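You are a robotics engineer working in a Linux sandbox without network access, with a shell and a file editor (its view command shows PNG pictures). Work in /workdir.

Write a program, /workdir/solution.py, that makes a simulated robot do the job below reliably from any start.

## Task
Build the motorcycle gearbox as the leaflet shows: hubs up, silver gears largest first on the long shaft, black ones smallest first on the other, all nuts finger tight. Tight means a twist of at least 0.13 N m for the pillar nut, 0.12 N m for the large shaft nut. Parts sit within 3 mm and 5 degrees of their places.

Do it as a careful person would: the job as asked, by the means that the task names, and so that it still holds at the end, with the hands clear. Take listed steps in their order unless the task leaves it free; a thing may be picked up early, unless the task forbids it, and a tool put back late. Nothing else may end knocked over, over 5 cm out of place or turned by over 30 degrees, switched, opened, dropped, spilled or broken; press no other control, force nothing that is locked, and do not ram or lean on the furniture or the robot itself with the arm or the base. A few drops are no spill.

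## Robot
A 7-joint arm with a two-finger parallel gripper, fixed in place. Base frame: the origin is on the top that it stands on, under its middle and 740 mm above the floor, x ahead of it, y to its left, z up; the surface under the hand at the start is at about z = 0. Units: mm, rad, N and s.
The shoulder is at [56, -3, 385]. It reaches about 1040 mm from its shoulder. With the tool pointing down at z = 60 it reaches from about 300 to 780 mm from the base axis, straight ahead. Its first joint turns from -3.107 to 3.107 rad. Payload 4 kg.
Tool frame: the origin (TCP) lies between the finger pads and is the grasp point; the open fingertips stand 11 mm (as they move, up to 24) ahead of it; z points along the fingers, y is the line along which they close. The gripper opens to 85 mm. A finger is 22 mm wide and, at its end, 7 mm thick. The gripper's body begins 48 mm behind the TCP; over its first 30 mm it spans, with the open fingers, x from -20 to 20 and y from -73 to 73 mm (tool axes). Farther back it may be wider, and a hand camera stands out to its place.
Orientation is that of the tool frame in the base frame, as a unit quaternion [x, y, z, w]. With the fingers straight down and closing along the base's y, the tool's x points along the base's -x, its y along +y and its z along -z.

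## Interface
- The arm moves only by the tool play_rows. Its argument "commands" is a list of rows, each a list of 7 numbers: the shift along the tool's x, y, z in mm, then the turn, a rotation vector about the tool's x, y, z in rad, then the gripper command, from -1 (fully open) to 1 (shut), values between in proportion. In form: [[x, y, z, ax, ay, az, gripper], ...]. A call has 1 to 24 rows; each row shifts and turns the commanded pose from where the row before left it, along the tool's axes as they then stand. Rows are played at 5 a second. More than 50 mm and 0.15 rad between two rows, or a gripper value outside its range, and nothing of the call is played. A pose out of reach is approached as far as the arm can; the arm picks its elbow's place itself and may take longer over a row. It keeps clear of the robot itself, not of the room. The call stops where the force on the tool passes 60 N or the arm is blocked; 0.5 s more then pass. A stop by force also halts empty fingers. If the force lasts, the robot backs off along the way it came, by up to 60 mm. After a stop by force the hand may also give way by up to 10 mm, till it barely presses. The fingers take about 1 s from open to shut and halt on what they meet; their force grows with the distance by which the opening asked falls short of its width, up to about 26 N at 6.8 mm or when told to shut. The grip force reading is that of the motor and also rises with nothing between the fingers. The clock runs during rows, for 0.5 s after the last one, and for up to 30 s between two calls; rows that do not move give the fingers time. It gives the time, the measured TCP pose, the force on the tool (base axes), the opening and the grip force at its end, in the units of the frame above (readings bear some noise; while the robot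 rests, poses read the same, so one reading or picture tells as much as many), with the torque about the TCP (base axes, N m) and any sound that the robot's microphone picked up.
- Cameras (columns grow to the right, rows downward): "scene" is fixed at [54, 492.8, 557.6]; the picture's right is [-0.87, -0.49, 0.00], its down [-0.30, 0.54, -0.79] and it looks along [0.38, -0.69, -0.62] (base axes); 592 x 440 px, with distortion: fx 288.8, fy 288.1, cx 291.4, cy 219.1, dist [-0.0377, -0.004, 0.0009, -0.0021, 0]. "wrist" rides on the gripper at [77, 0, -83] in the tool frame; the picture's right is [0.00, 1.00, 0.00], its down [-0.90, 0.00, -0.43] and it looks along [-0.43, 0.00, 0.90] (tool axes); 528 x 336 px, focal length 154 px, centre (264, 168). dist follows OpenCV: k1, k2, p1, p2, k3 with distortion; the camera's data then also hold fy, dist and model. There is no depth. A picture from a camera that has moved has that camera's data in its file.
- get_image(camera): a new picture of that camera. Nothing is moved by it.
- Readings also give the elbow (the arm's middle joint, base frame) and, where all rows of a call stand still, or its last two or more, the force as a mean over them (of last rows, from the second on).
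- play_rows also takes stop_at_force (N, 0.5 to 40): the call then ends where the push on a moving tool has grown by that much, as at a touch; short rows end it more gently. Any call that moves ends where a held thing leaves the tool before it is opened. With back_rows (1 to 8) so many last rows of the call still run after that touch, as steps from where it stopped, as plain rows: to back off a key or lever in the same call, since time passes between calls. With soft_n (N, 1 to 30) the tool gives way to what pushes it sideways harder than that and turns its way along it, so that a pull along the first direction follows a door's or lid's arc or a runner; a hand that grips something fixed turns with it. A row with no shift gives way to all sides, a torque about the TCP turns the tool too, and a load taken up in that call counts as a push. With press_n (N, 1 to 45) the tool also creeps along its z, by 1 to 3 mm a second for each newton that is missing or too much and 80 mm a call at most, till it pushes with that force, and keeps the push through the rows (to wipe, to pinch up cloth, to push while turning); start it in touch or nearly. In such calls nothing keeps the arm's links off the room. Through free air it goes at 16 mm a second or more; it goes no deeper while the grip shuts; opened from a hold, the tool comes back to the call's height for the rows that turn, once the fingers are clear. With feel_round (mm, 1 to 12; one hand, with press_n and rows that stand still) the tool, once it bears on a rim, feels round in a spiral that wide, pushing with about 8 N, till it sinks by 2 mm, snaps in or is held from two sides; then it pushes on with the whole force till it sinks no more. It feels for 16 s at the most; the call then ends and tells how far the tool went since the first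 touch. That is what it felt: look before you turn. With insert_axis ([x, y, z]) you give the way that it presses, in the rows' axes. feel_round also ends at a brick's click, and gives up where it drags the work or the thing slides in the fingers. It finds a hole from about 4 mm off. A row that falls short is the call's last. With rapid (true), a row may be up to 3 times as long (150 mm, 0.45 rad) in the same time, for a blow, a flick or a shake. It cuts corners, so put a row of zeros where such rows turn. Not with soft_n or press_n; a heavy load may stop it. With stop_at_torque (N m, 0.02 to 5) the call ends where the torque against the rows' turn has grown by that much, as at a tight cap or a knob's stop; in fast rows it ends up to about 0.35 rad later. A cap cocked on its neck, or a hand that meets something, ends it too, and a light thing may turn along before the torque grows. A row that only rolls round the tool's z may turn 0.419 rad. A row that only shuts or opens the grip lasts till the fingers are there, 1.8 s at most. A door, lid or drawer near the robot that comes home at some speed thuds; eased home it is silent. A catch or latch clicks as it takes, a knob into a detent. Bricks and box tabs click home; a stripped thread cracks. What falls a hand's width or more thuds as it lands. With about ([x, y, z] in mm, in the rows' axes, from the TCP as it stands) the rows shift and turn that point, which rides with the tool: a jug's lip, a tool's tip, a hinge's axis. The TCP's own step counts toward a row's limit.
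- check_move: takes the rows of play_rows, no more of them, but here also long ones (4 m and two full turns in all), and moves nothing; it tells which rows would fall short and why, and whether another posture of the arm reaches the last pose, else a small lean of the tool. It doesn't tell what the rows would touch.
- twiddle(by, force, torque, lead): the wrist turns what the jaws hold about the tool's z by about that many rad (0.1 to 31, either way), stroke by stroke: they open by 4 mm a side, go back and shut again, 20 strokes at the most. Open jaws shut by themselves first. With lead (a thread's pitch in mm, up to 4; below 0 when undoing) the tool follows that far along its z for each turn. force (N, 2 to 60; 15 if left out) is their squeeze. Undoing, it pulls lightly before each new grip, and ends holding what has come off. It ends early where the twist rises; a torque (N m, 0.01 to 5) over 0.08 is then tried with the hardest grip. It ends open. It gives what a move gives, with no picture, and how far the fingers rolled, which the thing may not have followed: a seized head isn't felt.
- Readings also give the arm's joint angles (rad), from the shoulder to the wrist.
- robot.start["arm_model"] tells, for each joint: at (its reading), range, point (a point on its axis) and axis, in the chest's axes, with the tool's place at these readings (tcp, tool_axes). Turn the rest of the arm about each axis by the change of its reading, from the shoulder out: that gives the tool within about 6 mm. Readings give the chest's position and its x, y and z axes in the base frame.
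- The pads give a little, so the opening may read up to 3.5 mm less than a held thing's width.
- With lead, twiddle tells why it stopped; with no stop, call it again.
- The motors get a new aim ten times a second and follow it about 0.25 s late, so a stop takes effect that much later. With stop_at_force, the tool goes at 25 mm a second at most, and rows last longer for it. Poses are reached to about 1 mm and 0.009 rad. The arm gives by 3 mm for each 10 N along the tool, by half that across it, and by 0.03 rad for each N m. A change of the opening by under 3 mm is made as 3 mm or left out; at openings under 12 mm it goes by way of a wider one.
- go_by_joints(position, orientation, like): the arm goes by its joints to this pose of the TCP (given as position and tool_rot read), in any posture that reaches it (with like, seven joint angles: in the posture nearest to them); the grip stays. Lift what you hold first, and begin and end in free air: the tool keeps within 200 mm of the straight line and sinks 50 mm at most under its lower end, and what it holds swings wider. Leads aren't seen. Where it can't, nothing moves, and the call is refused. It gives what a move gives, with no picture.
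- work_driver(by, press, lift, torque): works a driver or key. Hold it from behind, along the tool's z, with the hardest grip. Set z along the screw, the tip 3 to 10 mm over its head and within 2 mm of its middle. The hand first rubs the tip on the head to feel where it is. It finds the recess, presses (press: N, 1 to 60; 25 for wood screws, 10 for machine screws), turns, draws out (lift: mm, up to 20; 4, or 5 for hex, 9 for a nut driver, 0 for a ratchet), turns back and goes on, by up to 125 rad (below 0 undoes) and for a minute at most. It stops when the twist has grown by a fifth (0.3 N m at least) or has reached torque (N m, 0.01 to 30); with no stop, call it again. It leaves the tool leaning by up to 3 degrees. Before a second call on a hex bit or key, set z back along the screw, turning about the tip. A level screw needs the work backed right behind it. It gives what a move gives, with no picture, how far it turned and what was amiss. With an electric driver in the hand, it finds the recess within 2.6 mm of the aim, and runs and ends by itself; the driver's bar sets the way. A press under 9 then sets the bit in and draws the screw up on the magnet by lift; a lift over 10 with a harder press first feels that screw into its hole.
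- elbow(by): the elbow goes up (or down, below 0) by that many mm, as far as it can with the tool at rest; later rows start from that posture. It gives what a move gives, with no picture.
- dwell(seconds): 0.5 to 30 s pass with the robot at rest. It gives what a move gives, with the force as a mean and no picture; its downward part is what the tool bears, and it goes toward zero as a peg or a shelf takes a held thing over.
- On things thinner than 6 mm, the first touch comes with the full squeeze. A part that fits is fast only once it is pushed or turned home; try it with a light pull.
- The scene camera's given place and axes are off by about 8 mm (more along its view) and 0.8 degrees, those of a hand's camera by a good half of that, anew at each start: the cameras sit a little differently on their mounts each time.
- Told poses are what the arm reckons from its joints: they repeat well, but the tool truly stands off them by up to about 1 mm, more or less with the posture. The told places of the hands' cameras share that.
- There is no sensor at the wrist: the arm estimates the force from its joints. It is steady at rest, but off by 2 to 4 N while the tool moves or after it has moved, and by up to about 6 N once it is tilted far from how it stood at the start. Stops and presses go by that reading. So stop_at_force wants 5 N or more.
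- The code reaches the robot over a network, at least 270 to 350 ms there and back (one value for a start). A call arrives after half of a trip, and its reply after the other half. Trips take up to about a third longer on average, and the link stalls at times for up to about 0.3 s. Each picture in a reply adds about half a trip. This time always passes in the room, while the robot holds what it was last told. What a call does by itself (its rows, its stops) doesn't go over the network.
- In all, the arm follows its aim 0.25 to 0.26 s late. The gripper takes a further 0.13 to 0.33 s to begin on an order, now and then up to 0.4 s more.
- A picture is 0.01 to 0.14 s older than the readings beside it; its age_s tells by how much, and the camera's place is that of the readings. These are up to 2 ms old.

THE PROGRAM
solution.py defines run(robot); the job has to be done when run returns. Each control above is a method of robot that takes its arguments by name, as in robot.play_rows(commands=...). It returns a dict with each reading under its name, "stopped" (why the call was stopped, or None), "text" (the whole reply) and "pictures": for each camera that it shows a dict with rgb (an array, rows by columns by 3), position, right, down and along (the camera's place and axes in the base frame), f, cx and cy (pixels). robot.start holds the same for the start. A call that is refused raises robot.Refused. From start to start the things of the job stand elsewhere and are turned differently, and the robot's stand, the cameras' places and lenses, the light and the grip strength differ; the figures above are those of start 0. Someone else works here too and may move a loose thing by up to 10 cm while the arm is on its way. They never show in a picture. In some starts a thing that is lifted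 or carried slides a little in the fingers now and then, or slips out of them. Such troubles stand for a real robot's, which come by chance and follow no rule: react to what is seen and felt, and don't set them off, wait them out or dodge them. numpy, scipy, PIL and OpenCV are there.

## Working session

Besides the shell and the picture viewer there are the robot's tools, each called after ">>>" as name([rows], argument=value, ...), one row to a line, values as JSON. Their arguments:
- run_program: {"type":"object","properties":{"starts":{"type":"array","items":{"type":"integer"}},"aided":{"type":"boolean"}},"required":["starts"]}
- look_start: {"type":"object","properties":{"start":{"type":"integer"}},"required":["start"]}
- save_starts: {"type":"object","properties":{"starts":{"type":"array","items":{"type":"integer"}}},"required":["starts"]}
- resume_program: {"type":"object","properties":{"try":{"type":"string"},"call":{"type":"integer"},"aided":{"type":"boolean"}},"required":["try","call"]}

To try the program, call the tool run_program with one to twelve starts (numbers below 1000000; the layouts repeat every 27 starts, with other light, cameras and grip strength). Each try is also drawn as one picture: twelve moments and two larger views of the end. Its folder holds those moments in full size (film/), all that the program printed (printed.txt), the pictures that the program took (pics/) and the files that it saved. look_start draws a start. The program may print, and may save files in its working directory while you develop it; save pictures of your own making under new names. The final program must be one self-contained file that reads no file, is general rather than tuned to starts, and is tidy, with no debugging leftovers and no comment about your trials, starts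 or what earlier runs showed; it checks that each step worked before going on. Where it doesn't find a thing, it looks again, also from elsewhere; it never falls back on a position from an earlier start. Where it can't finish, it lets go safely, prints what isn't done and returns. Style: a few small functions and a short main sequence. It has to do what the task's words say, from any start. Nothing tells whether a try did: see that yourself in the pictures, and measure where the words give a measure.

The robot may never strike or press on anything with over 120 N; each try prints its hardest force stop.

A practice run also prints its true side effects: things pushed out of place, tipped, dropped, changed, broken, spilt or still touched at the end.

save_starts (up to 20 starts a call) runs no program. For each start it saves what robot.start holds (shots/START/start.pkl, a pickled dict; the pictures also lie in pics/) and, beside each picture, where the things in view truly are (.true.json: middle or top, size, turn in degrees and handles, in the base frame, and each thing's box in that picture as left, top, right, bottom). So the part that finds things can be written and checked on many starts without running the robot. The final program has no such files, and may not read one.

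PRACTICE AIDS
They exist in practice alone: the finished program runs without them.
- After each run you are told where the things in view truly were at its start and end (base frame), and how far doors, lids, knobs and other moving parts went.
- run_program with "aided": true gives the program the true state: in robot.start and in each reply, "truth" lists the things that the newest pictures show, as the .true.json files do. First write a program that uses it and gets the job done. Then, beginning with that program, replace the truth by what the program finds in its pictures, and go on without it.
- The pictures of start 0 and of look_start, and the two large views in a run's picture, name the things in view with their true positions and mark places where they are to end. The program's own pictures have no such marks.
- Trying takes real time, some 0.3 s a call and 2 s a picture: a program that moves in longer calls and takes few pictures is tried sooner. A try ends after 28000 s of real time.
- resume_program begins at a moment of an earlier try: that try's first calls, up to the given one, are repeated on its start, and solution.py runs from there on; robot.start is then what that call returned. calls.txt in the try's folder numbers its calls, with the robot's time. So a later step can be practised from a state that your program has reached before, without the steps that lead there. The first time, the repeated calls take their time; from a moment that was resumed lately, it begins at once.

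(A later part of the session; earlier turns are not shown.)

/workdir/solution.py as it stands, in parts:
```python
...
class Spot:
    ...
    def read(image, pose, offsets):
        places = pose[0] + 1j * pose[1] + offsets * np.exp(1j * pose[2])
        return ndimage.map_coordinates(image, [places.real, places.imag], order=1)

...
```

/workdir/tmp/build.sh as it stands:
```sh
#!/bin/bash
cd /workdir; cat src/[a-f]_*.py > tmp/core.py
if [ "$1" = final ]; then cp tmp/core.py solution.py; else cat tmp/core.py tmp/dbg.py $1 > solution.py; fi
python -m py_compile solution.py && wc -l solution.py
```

>>> run_program(starts=[409,326,330,420,421,422,423,424,425,427,428,429])

```text
start 409: the program ran to its end; ended at 1927 s after 876 calls; force stops 0; side effects: none; picture: runs/043_start409/film.png
truly, at the start (base frame, mm): largest silver gear middle [298.0, -302.0, 9.0], turned -55.0 degrees; smallest black gear middle [171.0, 13.0, 9.0], turned 88.0 degrees; large silver gear middle [162.0, -216.0, 9.0], turned 42.0 degrees; small black gear middle [790.0, 210.0, 9.0], turned 123.0 degrees; small silver gear middle [306.0, -466.0, 9.0], turned -30.0 degrees; large black gear middle [452.0, -84.0, 9.0], turned 42.0 degrees; smallest silver gear middle [333.0, -201.0, 9.0], turned -160.0 degrees; largest black gear middle [445.0, 150.0, 9.0], turned 5.0 degrees; pillar sleeve middle [513.0, 188.0, 38.0], turned -169.0 degrees; red shaft bearing middle [152.0, -401.0, 5.0], turned -76.0 degrees; pillar sleeve middle [576.0, 198.0, 38.0], turned -36.0 degrees; red shaft bearing middle [148.0, -478.0, 5.0], turned 111.0 degrees; bearing bridge middle [269.0, 156.0, 6.0], turned 134.0 degrees; front sprocket middle [-2.0, -360.0, 8.0], turned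 -61.0 degrees; pillar nut middle [682.0, 60.0, 6.0], turned 126.0 degrees; pillar nut middle [279.0, -227.0, 6.0], turned -109.0 degrees
truly, at the end (base frame, mm): largest silver gear middle [268.0, -85.0, 32.0], turned 122.0 degrees; large silver gear middle [268.0, -85.0, 50.0], turned 123.0 degrees; small silver gear middle [268.0, -85.0, 68.0], turned -175.0 degrees; pillar sleeve middle [233.0, -120.0, 58.0], turned 176.0 degrees; red shaft bearing middle [298.0, -56.0, 104.0], turned -156.0 degrees; bearing bridge middle [283.0, -71.0, 102.0], turned -135.0 degrees; front sprocket middle [268.0, -86.0, 117.0], turned 135.0 degrees; pillar nut middle [233.0, -120.0, 113.0], turned -123.0 degrees; pillar nut middle [332.0, -21.0, 113.0], turned -109.0 degrees; large shaft nut middle [268.0, -85.0, 131.0], turned -164.0 degrees; leaflet middle [532.0, -296.0, 133.0], turned -137.0 degrees
The gearbox is built.

start 326: the program ran to its end; ended at 1492 s after 616 calls; force stops 0; side effects: none; picture: runs/043_start326/film.png
truly, at the start (base frame, mm): largest silver gear middle [482.0, 41.0, 9.0], turned 36.0 degrees; smallest black gear middle [322.0, 496.0, 9.0], turned -139.0 degrees; large silver gear middle [369.0, 277.0, 9.0], turned -11.0 degrees; small black gear middle [134.0, 514.0, 9.0], turned 0.0 degrees; small silver gear middle [270.0, -47.0, 9.0], turned 173.0 degrees; large black gear middle [264.0, 554.0, 9.0], turned -86.0 degrees; smallest silver gear middle [379.0, -39.0, 9.0], turned -66.0 degrees; largest black gear middle [50.0, 428.0, 9.0], turned -125.0 degrees; pillar sleeve middle [260.0, 634.0, 38.0], turned -92.0 degrees; red shaft bearing middle [394.0, 378.0, 5.0], turned 147.0 degrees; pillar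 sleeve middle [116.0, 572.0, 38.0], turned 175.0 degrees; red shaft bearing middle [208.0, 86.0, 5.0], turned -16.0 degrees; bearing bridge middle [489.0, 655.0, 6.0], turned -79.0 degrees; front sprocket middle [392.0, 147.0, 8.0], turned -150.0 degrees; pillar nut middle [390.0, 484.0, 6.0], turned 114.0 degrees; large shaft nut middle [275.0, -127.0, 6.0], turned -134.0 degrees
truly, at the end (base frame, mm): largest silver gear middle [250.0, 279.0, 32.0], turned -176.0 degrees; large silver gear middle [250.0, 279.0, 50.0], turned 10.0 degrees; pillar sleeve middle [250.0, 230.0, 58.0], turned -107.0 degrees; red shaft bearing middle [250.0, 321.0, 104.0], turned 2.0 degrees; bearing bridge middle [250.0, 300.0, 102.0], turned -90.0 degrees; front sprocket middle [250.0, 279.0, 117.0], turned -133.0 degrees; pillar nut middle [250.0, 230.0, 113.0], turned 87.0 degrees; pillar nut middle [250.0, 370.0, 113.0], turned 157.0 degrees; large shaft nut middle [250.0, 279.0, 131.0], turned -150.0 degrees; leaflet middle [574.0, 334.0, 133.0], turned -90.0 degrees
The gearbox is built.

start 330: the program ran to its end; ended at 1937 s after 886 calls; force stops 0; side effects: none; picture: runs/043_start330/film.png
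truly, at the start (base frame, mm): largest silver gear middle [373.0, -263.0, 9.0], turned 0.0 degrees; smallest black gear middle [441.0, 305.0, 9.0], turned 159.0 degrees; large silver gear middle [352.0, 29.0, 9.0], turned 165.0 degrees; small black gear middle [246.0, 444.0, 9.0], turned -86.0 degrees; small silver gear middle [243.0, -97.0, 9.0], turned -174.0 degrees; large black gear middle [443.0, 518.0, 9.0], turned 150.0 degrees; smallest silver gear middle [201.0, -311.0, 9.0], turned -157.0 degrees; largest black gear middle [204.0, 304.0, 9.0], turned -123.0 degrees; pillar sleeve middle [139.0, 415.0, 38.0], turned 144.0 degrees; red shaft bearing middle [357.0, 123.0, 5.0], turned -118.0 degrees; pillar sleeve middle [376.0, 583.0, 38.0], turned -17.0 degrees; red shaft bearing middle [332.0, -360.0, 5.0], turned 101.0 degrees; bearing bridge middle [317.0, 319.0, 6.0], turned -75.0 degrees; front sprocket middle [486.0, -180.0, 8.0], turned -5.0 degrees; pillar nut middle [419.0, -57.0, 6.0], turned 65.0 degrees; large shaft nut middle [6.0, -201.0, 6.0], turned -46.0 degrees
truly, at the end (base frame, mm): largest silver gear middle [250.0, 79.0, 32.0], turned 139.0 degrees; large silver gear middle [250.0, 79.0, 50.0], turned 176.0 degrees; pillar sleeve middle [250.0, 170.0, 58.0], turned 130.0 degrees; pillar sleeve middle [250.0, 30.0, 58.0], turned -96.0 degrees; red shaft bearing middle [250.0, 121.0, 104.0], turned 60.0 degrees; bearing bridge middle [250.0, 100.0, 102.0], turned -90.0 degrees; front sprocket middle [250.0, 79.0, 117.0], turned -115.0 degrees; pillar nut middle [250.0, 170.0, 113.0], turned 31.0 degrees; pillar nut middle [250.0, 30.0, 113.0], turned -175.0 degrees; large shaft nut middle [250.0, 79.0, 131.0], turned 92.0 degrees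; leaflet middle [583.0, 110.0, 133.0], turned -92.0 degrees
The gearbox is built.

start 420: the program ran to its end; ended at 1712 s after 690 calls; force stops 0; side effects: none; picture: runs/043_start420/film.png
truly, at the start (base frame, mm): largest silver gear middle [112.0, -477.0, 9.0], turned 30.0 degrees; large silver gear middle [-20.0, -244.0, 9.0], turned -161.0 degrees; small black gear middle [301.0, 147.0, 9.0], turned -139.0 degrees; small silver gear middle [128.0, -180.0, 9.0], turned 19.0 degrees; large black gear middle [718.0, 260.0, 9.0], turned 158.0 degrees; smallest silver gear middle [260.0, -254.0, 9.0], turned 126.0 degrees; largest black gear middle [576.0, 178.0, 9.0], turned -59.0 degrees; pillar sleeve middle [431.0, 236.0, 38.0], turned 78.0 degrees; red shaft bearing middle [68.0, -283.0, 5.0], turned 114.0 degrees; pillar sleeve middle [609.0, 231.0, 38.0], turned -37.0 degrees; red shaft bearing middle [108.0, -344.0, 5.0], turned 131.0 degrees; bearing bridge middle [385.0, -144.0, 6.0], turned -137.0 degrees; front sprocket middle [187.0, -389.0, 8.0], turned 21.0 degrees; pillar nut middle [392.0, 193.0, 6.0], turned 118.0 degrees; pillar nut middle [270.0, -180.0, 6.0], turned 145.0 degrees; large shaft nut middle [23.0, -396.0, 6.0], turned -126.0 degrees
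truly, at the end (base frame, mm): largest silver gear middle [268.0, -86.0, 32.0], turned -152.0 degrees; large silver gear middle [268.0, -86.0, 50.0], turned -32.0 degrees; pillar sleeve middle [233.0, -120.0, 58.0], turned -67.0 degrees; red shaft bearing middle [298.0, -56.0, 104.0], turned -150.0 degrees; bearing bridge middle [283.0, -71.0, 102.0], turned 45.0 degrees; front sprocket middle [268.0, -85.0, 117.0], turned 179.0 degrees; pillar nut middle [233.0, -120.0, 113.0], turned 174.0 degrees; pillar nut middle [332.0, -21.0, 113.0], turned -171.0 degrees; large shaft nut middle [268.0, -85.0, 131.0], turned 61.0 degrees; leaflet middle [537.0, -243.0, 133.0], turned -127.0 degrees
The gearbox is built.

start 421: the program ran to its end; ended at 1480 s after 569 calls; force stops 0; side effects: none; picture: runs/043_start421/film.png
truly, at the start (base frame, mm): largest silver gear middle [242.0, -146.0, 9.0], turned -172.0 degrees; smallest black gear middle [402.0, -206.0, 9.0], turned 126.0 degrees; large silver gear middle [496.0, -53.0, 9.0], turned 12.0 degrees; small black gear middle [679.0, -384.0, 9.0], turned 55.0 degrees; small silver gear middle [500.0, -332.0, 9.0], turned -56.0 degrees; large black gear middle [892.0, -486.0, 9.0], turned 57.0 degrees; smallest silver gear middle [190.0, -231.0, 9.0], turned -125.0 degrees; largest black gear middle [987.0, -44.0, 9.0], turned -113.0 degrees; pillar sleeve middle [910.0, -191.0, 38.0], turned 90.0 degrees; red shaft bearing middle [168.0, -327.0, 5.0], turned 161.0 degrees; pillar sleeve middle [863.0, -175.0, 38.0], turned -42.0 degrees; red shaft bearing middle [326.0, -220.0, 5.0], turned -147.0 degrees; bearing bridge middle [716.0, -296.0, 6.0], turned 12.0 degrees; front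 sprocket middle [338.0, -346.0, 8.0], turned 73.0 degrees; pillar nut middle [590.0, -89.0, 6.0], turned -179.0 degrees; pillar nut middle [342.0, -147.0, 6.0], turned -78.0 degrees
truly, at the end (base frame, mm): largest silver gear middle [529.0, -200.0, 32.0], turned -166.0 degrees; large silver gear middle [529.0, -200.0, 50.0], turned -14.0 degrees; small black gear middle [571.0, -200.0, 50.0], turned -30.0 degrees; small silver gear middle [529.0, -200.0, 68.0], turned -50.0 degrees; large black gear middle [571.0, -200.0, 68.0], turned 9.0 degrees; smallest silver gear middle [529.0, -200.0, 86.0], turned -104.0 degrees; largest black gear middle [571.0, -200.0, 86.0], turned -108.0 degrees; pillar sleeve middle [480.0, -200.0, 58.0], turned 75.0 degrees; red shaft bearing middle [571.0, -200.0, 104.0], turned -137.0 degrees; pillar sleeve middle [620.0, -200.0, 58.0], turned -42.0 degrees; bearing bridge middle [550.0, -200.0, 102.0], turned 0.0 degrees; front sprocket middle [529.0, -200.0, 117.0], turned 104.0 degrees; pillar nut middle [620.0, -200.0, 113.0], turned 171.0 degrees; pillar nut middle [480.0, -200.0, 113.0], turned -86.0 degrees; large shaft nut middle [529.0, -200.0, 131.0], turned 60.0 degrees; leaflet middle [526.0, -542.0, 133.0], turned 177.0 degrees
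The gearbox is built.

start 422: the program ran to its end; ended at 1613 s after 693 calls; force stops 0; side effects: none; picture: runs/043_start422/film.png
truly, at the start (base frame, mm): largest silver gear middle [567.0, -149.0, 9.0], turned 25.0 degrees; smallest black gear middle [210.0, -4.0, 9.0], turned -156.0 degrees; large silver gear middle [567.0, 28.0, 9.0], turned -40.0 degrees; small black gear middle [65.0, 348.0, 9.0], turned -40.0 degrees; small silver gear middle [632.0, -54.0, 9.0], turned -7.0 degrees; large black gear middle [246.0, -68.0, 9.0], turned 125.0 degrees; smallest silver gear middle [515.0, -377.0, 9.0], turned -117.0 degrees; largest black gear middle [360.0, 366.0, 9.0], turned 178.0 degrees; pillar sleeve middle [348.0, 253.0, 38.0], turned -130.0 degrees; red shaft bearing middle [771.0, -311.0, 5.0], turned 7.0 degrees; pillar sleeve middle [120.0, 327.0, 38.0], turned 141.0 degrees; red shaft bearing middle [713.0, -103.0, 5.0], turned 86.0 degrees; bearing bridge middle [401.0, 130.0, 6.0], turned -55.0 degrees; front sprocket middle [506.0, -24.0, 8.0], turned -53.0 degrees; pillar nut middle [286.0, 150.0, 6.0], turned -69.0 degrees; pillar nut middle [642.0, -310.0, 6.0], turned -141.0 degrees
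truly, at the end (base frame, mm): largest silver gear middle [404.0, -51.0, 32.0], turned 27.0 degrees; smallest black gear middle [374.0, -20.0, 32.0], turned -33.0 degrees; large silver gear middle [404.0, -50.0, 50.0], turned -65.0 degrees; small black gear middle [374.0, -20.0, 50.0], turned 157.0 degrees; small silver gear middle [404.0, -50.0, 68.0], turned -22.0 degrees; large black gear middle [374.0, -21.0, 68.0], turned 102.0 degrees; largest black gear middle [374.0, -20.0, 86.0], turned 26.0 degrees; pillar sleeve middle [339.0, 14.0, 58.0], turned 154.0 degrees; red shaft bearing middle [374.0, -20.0, 104.0], turned 1.0 degrees; bearing bridge middle [389.0, -35.0, 102.0], turned -45.0 degrees; front sprocket middle [404.0, -50.0, 117.0], turned -81.0 degrees; pillar nut middle [438.0, -85.0, 113.0], turned -132.0 degrees; pillar nut middle [339.0, 14.0, 113.0], turned -142.0 degrees; large shaft nut middle [404.0, -50.0, 131.0], turned 135.0 degrees; leaflet middle [608.0, 211.0, 133.0], turned -40.0 degrees
The gearbox is built.

start 423: the program ran to its end; ended at 1647 s after 675 calls; force stops 0; side effects: none; picture: runs/043_start423/film.png
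truly, at the start (base frame, mm): largest silver gear middle [217.0, -241.0, 9.0], turned -173.0 degrees; smallest black gear middle [539.0, 54.0, 9.0], turned 54.0 degrees; large silver gear middle [230.0, -97.0, 9.0], turned 31.0 degrees; small black gear middle [425.0, 336.0, 9.0], turned 165.0 degrees; small silver gear middle [288.0, -19.0, 9.0], turned -125.0 degrees; large black gear middle [620.0, 23.0, 9.0], turned 29.0 degrees; smallest silver gear middle [372.0, -44.0, 9.0], turned 8.0 degrees; largest black gear middle [369.0, 292.0, 9.0], turned -50.0 degrees; pillar sleeve middle [925.0, 335.0, 9.0], turned 42.0 degrees; red shaft bearing middle [488.0, -57.0, 5.0], turned 123.0 degrees; pillar sleeve middle [713.0, 88.0, 38.0], turned 126.0 degrees; red shaft bearing middle [584.0, -38.0, 5.0], turned -85.0 degrees; bearing bridge middle [595.0, 321.0, 6.0], turned -48.0 degrees; front sprocket middle [454.0, -266.0, 8.0], turned -61.0 degrees; pillar nut middle [328.0, 132.0, 6.0], turned 83.0 degrees; pillar nut middle [517.0, -106.0, 6.0], turned -60.0 degrees
truly, at the end (base frame, mm): largest silver gear middle [445.0, 91.0, 32.0], turned -92.0 degrees; large silver gear middle [444.0, 91.0, 50.0], turned 75.0 degrees; small silver gear middle [445.0, 91.0, 68.0], turned 19.0 degrees; red shaft bearing middle [475.0, 121.0, 104.0], turned 114.0 degrees; pillar sleeve middle [410.0, 57.0, 58.0], turned 96.0 degrees; bearing bridge middle [460.0, 106.0, 102.0], turned 45.0 degrees; front sprocket middle [445.0, 91.0, 117.0], turned -179.0 degrees; pillar nut middle [509.0, 156.0, 113.0], turned 52.0 degrees; pillar nut middle [410.0, 57.0, 113.0], turned 161.0 degrees; large shaft nut middle [445.0, 91.0, 131.0], turned 105.0 degrees; leaflet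 middle [711.0, -119.0, 133.0], turned -137.0 degrees
The gearbox is built.

start 424: the program ran to its end; ended at 1521 s after 619 calls; force stops 0; side effects: none; picture: runs/043_start424/film.png
truly, at the start (base frame, mm): largest silver gear middle [348.0, -244.0, 9.0], turned -42.0 degrees; smallest black gear middle [472.0, 10.0, 9.0], turned 151.0 degrees; large silver gear middle [204.0, -354.0, 9.0], turned 157.0 degrees; small black gear middle [469.0, 94.0, 9.0], turned 42.0 degrees; small silver gear middle [108.0, -293.0, 9.0], turned -13.0 degrees; large black gear middle [369.0, 216.0, 9.0], turned 97.0 degrees; smallest silver gear middle [31.0, -247.0, 9.0], turned 113.0 degrees; largest black gear middle [666.0, 262.0, 9.0], turned -168.0 degrees; pillar sleeve middle [527.0, -17.0, 50.0], turned 67.0 degrees; red shaft bearing middle [342.0, -138.0, 5.0], turned -50.0 degrees; pillar sleeve middle [454.0, 71.0, 10.0], turned 47.0 degrees; red shaft bearing middle [409.0, -107.0, 5.0], turned -158.0 degrees; bearing bridge middle [575.0, 26.0, 6.0], turned 48.0 degrees; front sprocket middle [90.0, -426.0, 8.0], turned -105.0 degrees; pillar nut middle [425.0, 273.0, 6.0], turned 123.0 degrees; pillar nut middle [164.0, -206.0, 6.0], turned -45.0 degrees
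truly, at the end (base frame, mm): largest silver gear middle [304.0, -50.0, 32.0], turned 137.0 degrees; large silver gear middle [303.0, -50.0, 50.0], turned -137.0 degrees; small silver gear middle [304.0, -50.0, 68.0], turned 74.0 degrees; largest black gear middle [333.0, -21.0, 86.0], turned -174.0 degrees; pillar sleeve middle [268.0, -85.0, 58.0], turned 68.0 degrees; red shaft bearing middle [333.0, -21.0, 104.0], turned -34.0 degrees; pillar sleeve middle [368.0, 14.0, 58.0], turned 10.0 degrees; bearing bridge middle [318.0, -36.0, 102.0], turned 45.0 degrees; front sprocket middle [303.0, -50.0, 117.0], turned -72.0 degrees; pillar nut middle [269.0, -85.0, 113.0], turned 159.0 degrees; pillar nut middle [368.0, 14.0, 113.0], turned 6.0 degrees; large shaft nut middle [303.0, -50.0, 131.0], turned 154.0 degrees; leaflet middle [553.0, -279.0, 133.0], turned -140.0 degrees
The gearbox is built.

start 425: the program ran to its end; ended at 1642 s after 641 calls; force stops 0; side effects: none; picture: runs/043_start425/film.png
truly, at the start (base frame, mm): largest silver gear middle [594.0, -161.0, 9.0], turned 38.0 degrees; smallest black gear middle [169.0, 109.0, 9.0], turned -60.0 degrees; large silver gear middle [695.0, -368.0, 9.0], turned 132.0 degrees; small black gear middle [153.0, 472.0, 9.0], turned -13.0 degrees; small silver gear middle [499.0, 107.0, 9.0], turned 117.0 degrees; large black gear middle [328.0, 289.0, 9.0], turned -42.0 degrees; smallest silver gear middle [455.0, -337.0, 9.0], turned 54.0 degrees; largest black gear middle [53.0, 267.0, 9.0], turned 131.0 degrees; pillar sleeve middle [262.0, 380.0, 38.0], turned -135.0 degrees; red shaft bearing middle [803.0, -207.0, 5.0], turned 142.0 degrees; pillar sleeve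 middle [348.0, 263.0, 10.0], turned -67.0 degrees; red shaft bearing middle [707.0, -259.0, 5.0], turned 162.0 degrees; bearing bridge middle [296.0, 192.0, 6.0], turned 113.0 degrees; front sprocket middle [817.0, -12.0, 8.0], turned 172.0 degrees; pillar nut middle [226.0, -12.0, 6.0], turned 26.0 degrees; pillar nut middle [503.0, -2.0, 6.0], turned -112.0 degrees
truly, at the end (base frame, mm): largest silver gear middle [404.0, -50.0, 32.0], turned 45.0 degrees; large silver gear middle [404.0, -50.0, 50.0], turned 152.0 degrees; red shaft bearing middle [374.0, -20.0, 104.0], turned 111.0 degrees; pillar sleeve middle [340.0, 14.0, 58.0], turned -47.0 degrees; bearing bridge middle [389.0, -35.0, 102.0], turned -45.0 degrees; front sprocket middle [404.0, -50.0, 117.0], turned -81.0 degrees; pillar nut middle [339.0, 14.0, 113.0], turned 35.0 degrees; pillar nut middle [438.0, -85.0, 113.0], turned -148.0 degrees; large shaft nut middle [404.0, -50.0, 131.0], turned -19.0 degrees; leaflet middle [608.0, 240.0, 133.0], turned -44.0 degrees
The gearbox is built.

start 427: the program ran to its end; ended at 1773 s after 836 calls; force stops 0; side effects: none; picture: runs/043_start427/film.png
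truly, at the start (base frame, mm): largest silver gear middle [278.0, -458.0, 9.0], turned 41.0 degrees; smallest black gear middle [629.0, 47.0, 9.0], turned -114.0 degrees; large silver gear middle [27.0, -208.0, 9.0], turned 132.0 degrees; small black gear middle [327.0, 241.0, 9.0], turned -88.0 degrees; small silver gear middle [83.0, -421.0, 9.0], turned 130.0 degrees; large black gear middle [714.0, 81.0, 9.0], turned 64.0 degrees; smallest silver gear middle [226.0, -258.0, 9.0], turned -44.0 degrees; largest black gear middle [508.0, 109.0, 9.0], turned 124.0 degrees; pillar sleeve middle [552.0, 1.0, 50.0], turned -3.0 degrees; red shaft bearing middle [345.0, -173.0, 5.0], turned -4.0 degrees; pillar sleeve middle [397.0, -23.0, 44.0], turned -56.0 degrees; red shaft bearing middle [303.0, -286.0, 5.0], turned -131.0 degrees; bearing bridge middle [524.0, -36.0, 6.0], turned 42.0 degrees; front sprocket middle [174.0, -173.0, 8.0], turned 66.0 degrees; pillar nut middle [337.0, 117.0, 6.0], turned -87.0 degrees; pillar nut middle [119.0, -262.0, 6.0], turned -71.0 degrees
truly, at the end (base frame, mm): largest silver gear middle [303.0, -50.0, 32.0], turned -164.0 degrees; large silver gear middle [303.0, -50.0, 50.0], turned -104.0 degrees; small silver gear middle [303.0, -50.0, 68.0], turned -175.0 degrees; pillar sleeve middle [268.0, -85.0, 58.0], turned 12.0 degrees; red shaft bearing middle [333.0, -20.0, 104.0], turned -84.0 degrees; bearing bridge middle [318.0, -35.0, 102.0], turned 45.0 degrees; front sprocket middle [303.0, -50.0, 117.0], turned 111.0 degrees; pillar nut middle [269.0, -85.0, 113.0], turned 1.0 degrees; pillar nut middle [368.0, 14.0, 113.0], turned -18.0 degrees; large shaft nut middle [303.0, -50.0, 131.0], turned -105.0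 degrees; leaflet middle [596.0, -213.0, 133.0], turned -139.0 degrees
The gearbox is built.

start 428: the program ran to its end; ended at 1456 s after 633 calls; force stops 0; side effects: none; picture: runs/043_start428/film.png
truly, at the start (base frame, mm): largest silver gear middle [294.0, -123.0, 9.0], turned 169.0 degrees; smallest black gear middle [689.0, 383.0, 9.0], turned 38.0 degrees; large silver gear middle [452.0, -37.0, 9.0], turned 151.0 degrees; small black gear middle [422.0, 273.0, 9.0], turned 20.0 degrees; small silver gear middle [701.0, 102.0, 9.0], turned 168.0 degrees; large black gear middle [645.0, 164.0, 9.0], turned -49.0 degrees; smallest silver gear middle [387.0, -202.0, 9.0], turned -143.0 degrees; largest black gear middle [642.0, 331.0, 9.0], turned -98.0 degrees; pillar sleeve middle [742.0, 260.0, 10.0], turned -128.0 degrees; red shaft bearing middle [582.0, 65.0, 5.0], turned -119.0 degrees; pillar sleeve middle [754.0, 423.0, 38.0], turned 44.0 degrees; red shaft bearing middle [290.0, 70.0, 5.0], turned 94.0 degrees; bearing bridge middle [789.0, 208.0, 6.0], turned 49.0 degrees; front sprocket middle [552.0, -55.0, 8.0], turned -130.0 degrees; pillar nut middle [701.0, 451.0, 6.0], turned 107.0 degrees; pillar nut middle [512.0, 10.0, 6.0], turned 110.0 degrees
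truly, at the end (base frame, mm): largest silver gear middle [516.0, 162.0, 32.0], turned -151.0 degrees; large silver gear middle [515.0, 162.0, 50.0], turned 174.0 degrees; small silver gear middle [516.0, 162.0, 68.0], turned -32.0 degrees; pillar sleeve middle [480.0, 127.0, 58.0], turned 29.0 degrees; red shaft bearing middle [545.0, 191.0, 104.0], turned 102.0 degrees; bearing bridge middle [531.0, 177.0, 102.0], turned 45.0 degrees; front sprocket middle [515.0, 162.0, 117.0], turned 159.0 degrees; pillar nut middle [580.0, 226.0, 113.0], turned 76.0 degrees; pillar nut middle [481.0, 127.0, 113.0], turned 79.0 degrees; large shaft nut middle [515.0, 162.0, 131.0], turned 13.0 degrees; leaflet middle [724.0, -113.0, 133.0], turned -131.0 degrees
The gearbox is built.

start 429: the program ran to its end; ended at 1875 s after 906 calls; force stops 0; side effects: none; picture: runs/043_start429/film.png
truly, at the start (base frame, mm): largest silver gear middle [419.0, -189.0, 9.0], turned -129.0 degrees; smallest black gear middle [202.0, 259.0, 9.0], turned 150.0 degrees; large silver gear middle [211.0, -92.0, 9.0], turned -124.0 degrees; small black gear middle [264.0, 499.0, 9.0], turned 11.0 degrees; small silver gear middle [322.0, -208.0, 9.0], turned 80.0 degrees; large black gear middle [270.0, 433.0, 9.0], turned 177.0 degrees; smallest silver gear middle [201.0, -362.0, 9.0], turned 156.0 degrees; largest black gear middle [510.0, 425.0, 9.0], turned 31.0 degrees; pillar sleeve middle [159.0, 411.0, 38.0], turned -99.0 degrees; red shaft bearing middle [384.0, -42.0, 5.0], turned -40.0 degrees; pillar sleeve middle [144.0, 277.0, 38.0], turned 71.0 degrees; red shaft bearing middle [76.0, -258.0, 5.0], turned -51.0 degrees; bearing bridge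 middle [365.0, 278.0, 6.0], turned -85.0 degrees; front sprocket middle [303.0, -84.0, 8.0], turned -3.0 degrees; pillar nut middle [258.0, 264.0, 6.0], turned 61.0 degrees; pillar nut middle [362.0, -293.0, 6.0], turned -74.0 degrees
truly, at the end (base frame, mm): largest silver gear middle [250.0, 79.0, 32.0], turned -44.0 degrees; large silver gear middle [250.0, 79.0, 50.0], turned -48.0 degrees; small silver gear middle [250.0, 79.0, 68.0], turned -176.0 degrees; largest black gear middle [250.0, 121.0, 86.0], turned -14.0 degrees; pillar sleeve middle [250.0, 30.0, 58.0], turned -113.0 degrees; pillar sleeve middle [250.0, 170.0, 58.0], turned 56.0 degrees; red shaft bearing middle [250.0, 121.0, 104.0], turned 87.0 degrees; bearing bridge middle [250.0, 100.0, 102.0], turned -90.0 degrees; front sprocket middle [250.0, 79.0, 117.0], turned 97.0 degrees; pillar nut middle [250.0, 30.0, 113.0], turned 142.0 degrees; pillar nut middle [250.0, 170.0, 113.0], turned -10.0 degrees; large shaft nut middle [250.0, 79.0, 131.0], turned -15.0 degrees; leaflet middle [568.0, 135.0, 133.0], turned -82.0 degrees
The gearbox is built.
```

```bash
cd /workdir; tmp/build.sh final
```

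```text
1271 solution.py
```

```bash
cd /workdir; cp solution.py tmp/final_043.py; cp -r src tmp/src_043; python - <<'E'
import glob,re
import numpy as np
for f in sorted(glob.glob('runs/043_start*/log.txt')):
    out=[];cur=None;tr=[]
    for l in open(f):
        m=re.match(r'\s*screw (.*?)@',l)
        if m: cur=[]; out.append((m.group(1),cur))
        m=re.match(r'\s*stroke -> (\S+) (\S+)',l)
        if m: cur.append((float(m.group(1)),float(m.group(2))))
        m=re.match(r'\s*TROUBLE (.*)',l)
        if m: tr.append(m.group(1))
    s=''
    for k,c in out:
        a=np.array(c); 
        if not len(a): continue
        cum=np.cumsum(a[:,0]); i=np.flatnonzero((a[:,1]>.15)&(cum>30))
        if len(i): s+=f' | {cum[i[0]]:.0f}: '+' '.join(f'{t:.2f}'.replace('0.','.') for t in a[i[0]:,1])
    print(f[5:17],s); print('    thuds',open(f).read().count('thud'),'left',open(f).read().count('left the tool'),tr)
E
```

```text
043_start326  | 38: .29 .23 .20 | 38: .25 .28 .22 | 38: .22 -.08 .22 .22
    thuds 0 left 1 ['the fingers missed the bearing bridge', 'the bearing bridge did not come up']
043_start330  | 38: .21 .23 .25 | 39: .26 .19 .18 | 38: .27 .29 .44
    thuds 1 left 1 ['the fingers missed the smallest black gear', 'a move was cut short']
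043_start409  | 41: .22 .20 .22 | 40: .21 .17 .14 .16 .24 .13 .22 | 41: .37 .31 .38
    thuds 2 left 3 ['the fingers missed the small black gear', 'a move was cut short', 'a move was cut short', 'a move was cut short']
043_start420  | 40: .26 .27 .22 | 38: .26 .19 .22 | 55: .24 .44 .43
    thuds 0 left 0 []
043_start421  | 38: .22 .34 .41 | 38: .17 .37 .40 | 37: .22 -.11 .36 .38
    thuds 0 left 0 []
043_start422  | 38: .20 .24 .45 | 38: .25 .38 .46 | 38: .62 .51 .41
    thuds 0 left 1 ['the bearing bridge did not come up']
043_start423  | 37: .19 .37 .33 | 38: .29 .14 .36 .60 | 38: .64 .21 .60
    thuds 1 left 2 ['there is no room to fit the pillar sleeve', 'a move was cut short', 'a move was cut short']
043_start424  | 40: .29 .25 .26 | 38: .33 .30 .33 | 38: .40 .49 .25
    thuds 0 left 1 ['a move was cut short', 'the largest black gear did not come up']
043_start425  | 38: .30 .24 .13 .28 | 38: .30 .19 .14 .22 | 38: .20 .45 .41
    thuds 1 left 1 ['the fingers missed the smallest black gear', 'the fingers missed the small black gear', 'a move was cut short']
043_start427  | 38: .38 .28 .33 | 39: .22 .22 .05 .19 | 39: .50 .36 .28
    thuds 0 left 0 ['a move was cut short']
043_start428  | 38: .36 .25 .40 | 38: .25 .41 .44 | 37: .21 .22 .48
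    thuds 0 left 0 ['the fingers missed the large black gear']
043_start429  | 39: .17 .29 .30 .41 | 38: .34 .40 .35 | 39: .39 .37 .56
    thuds 0 left 0 ['the fingers missed the small silver gear']
```

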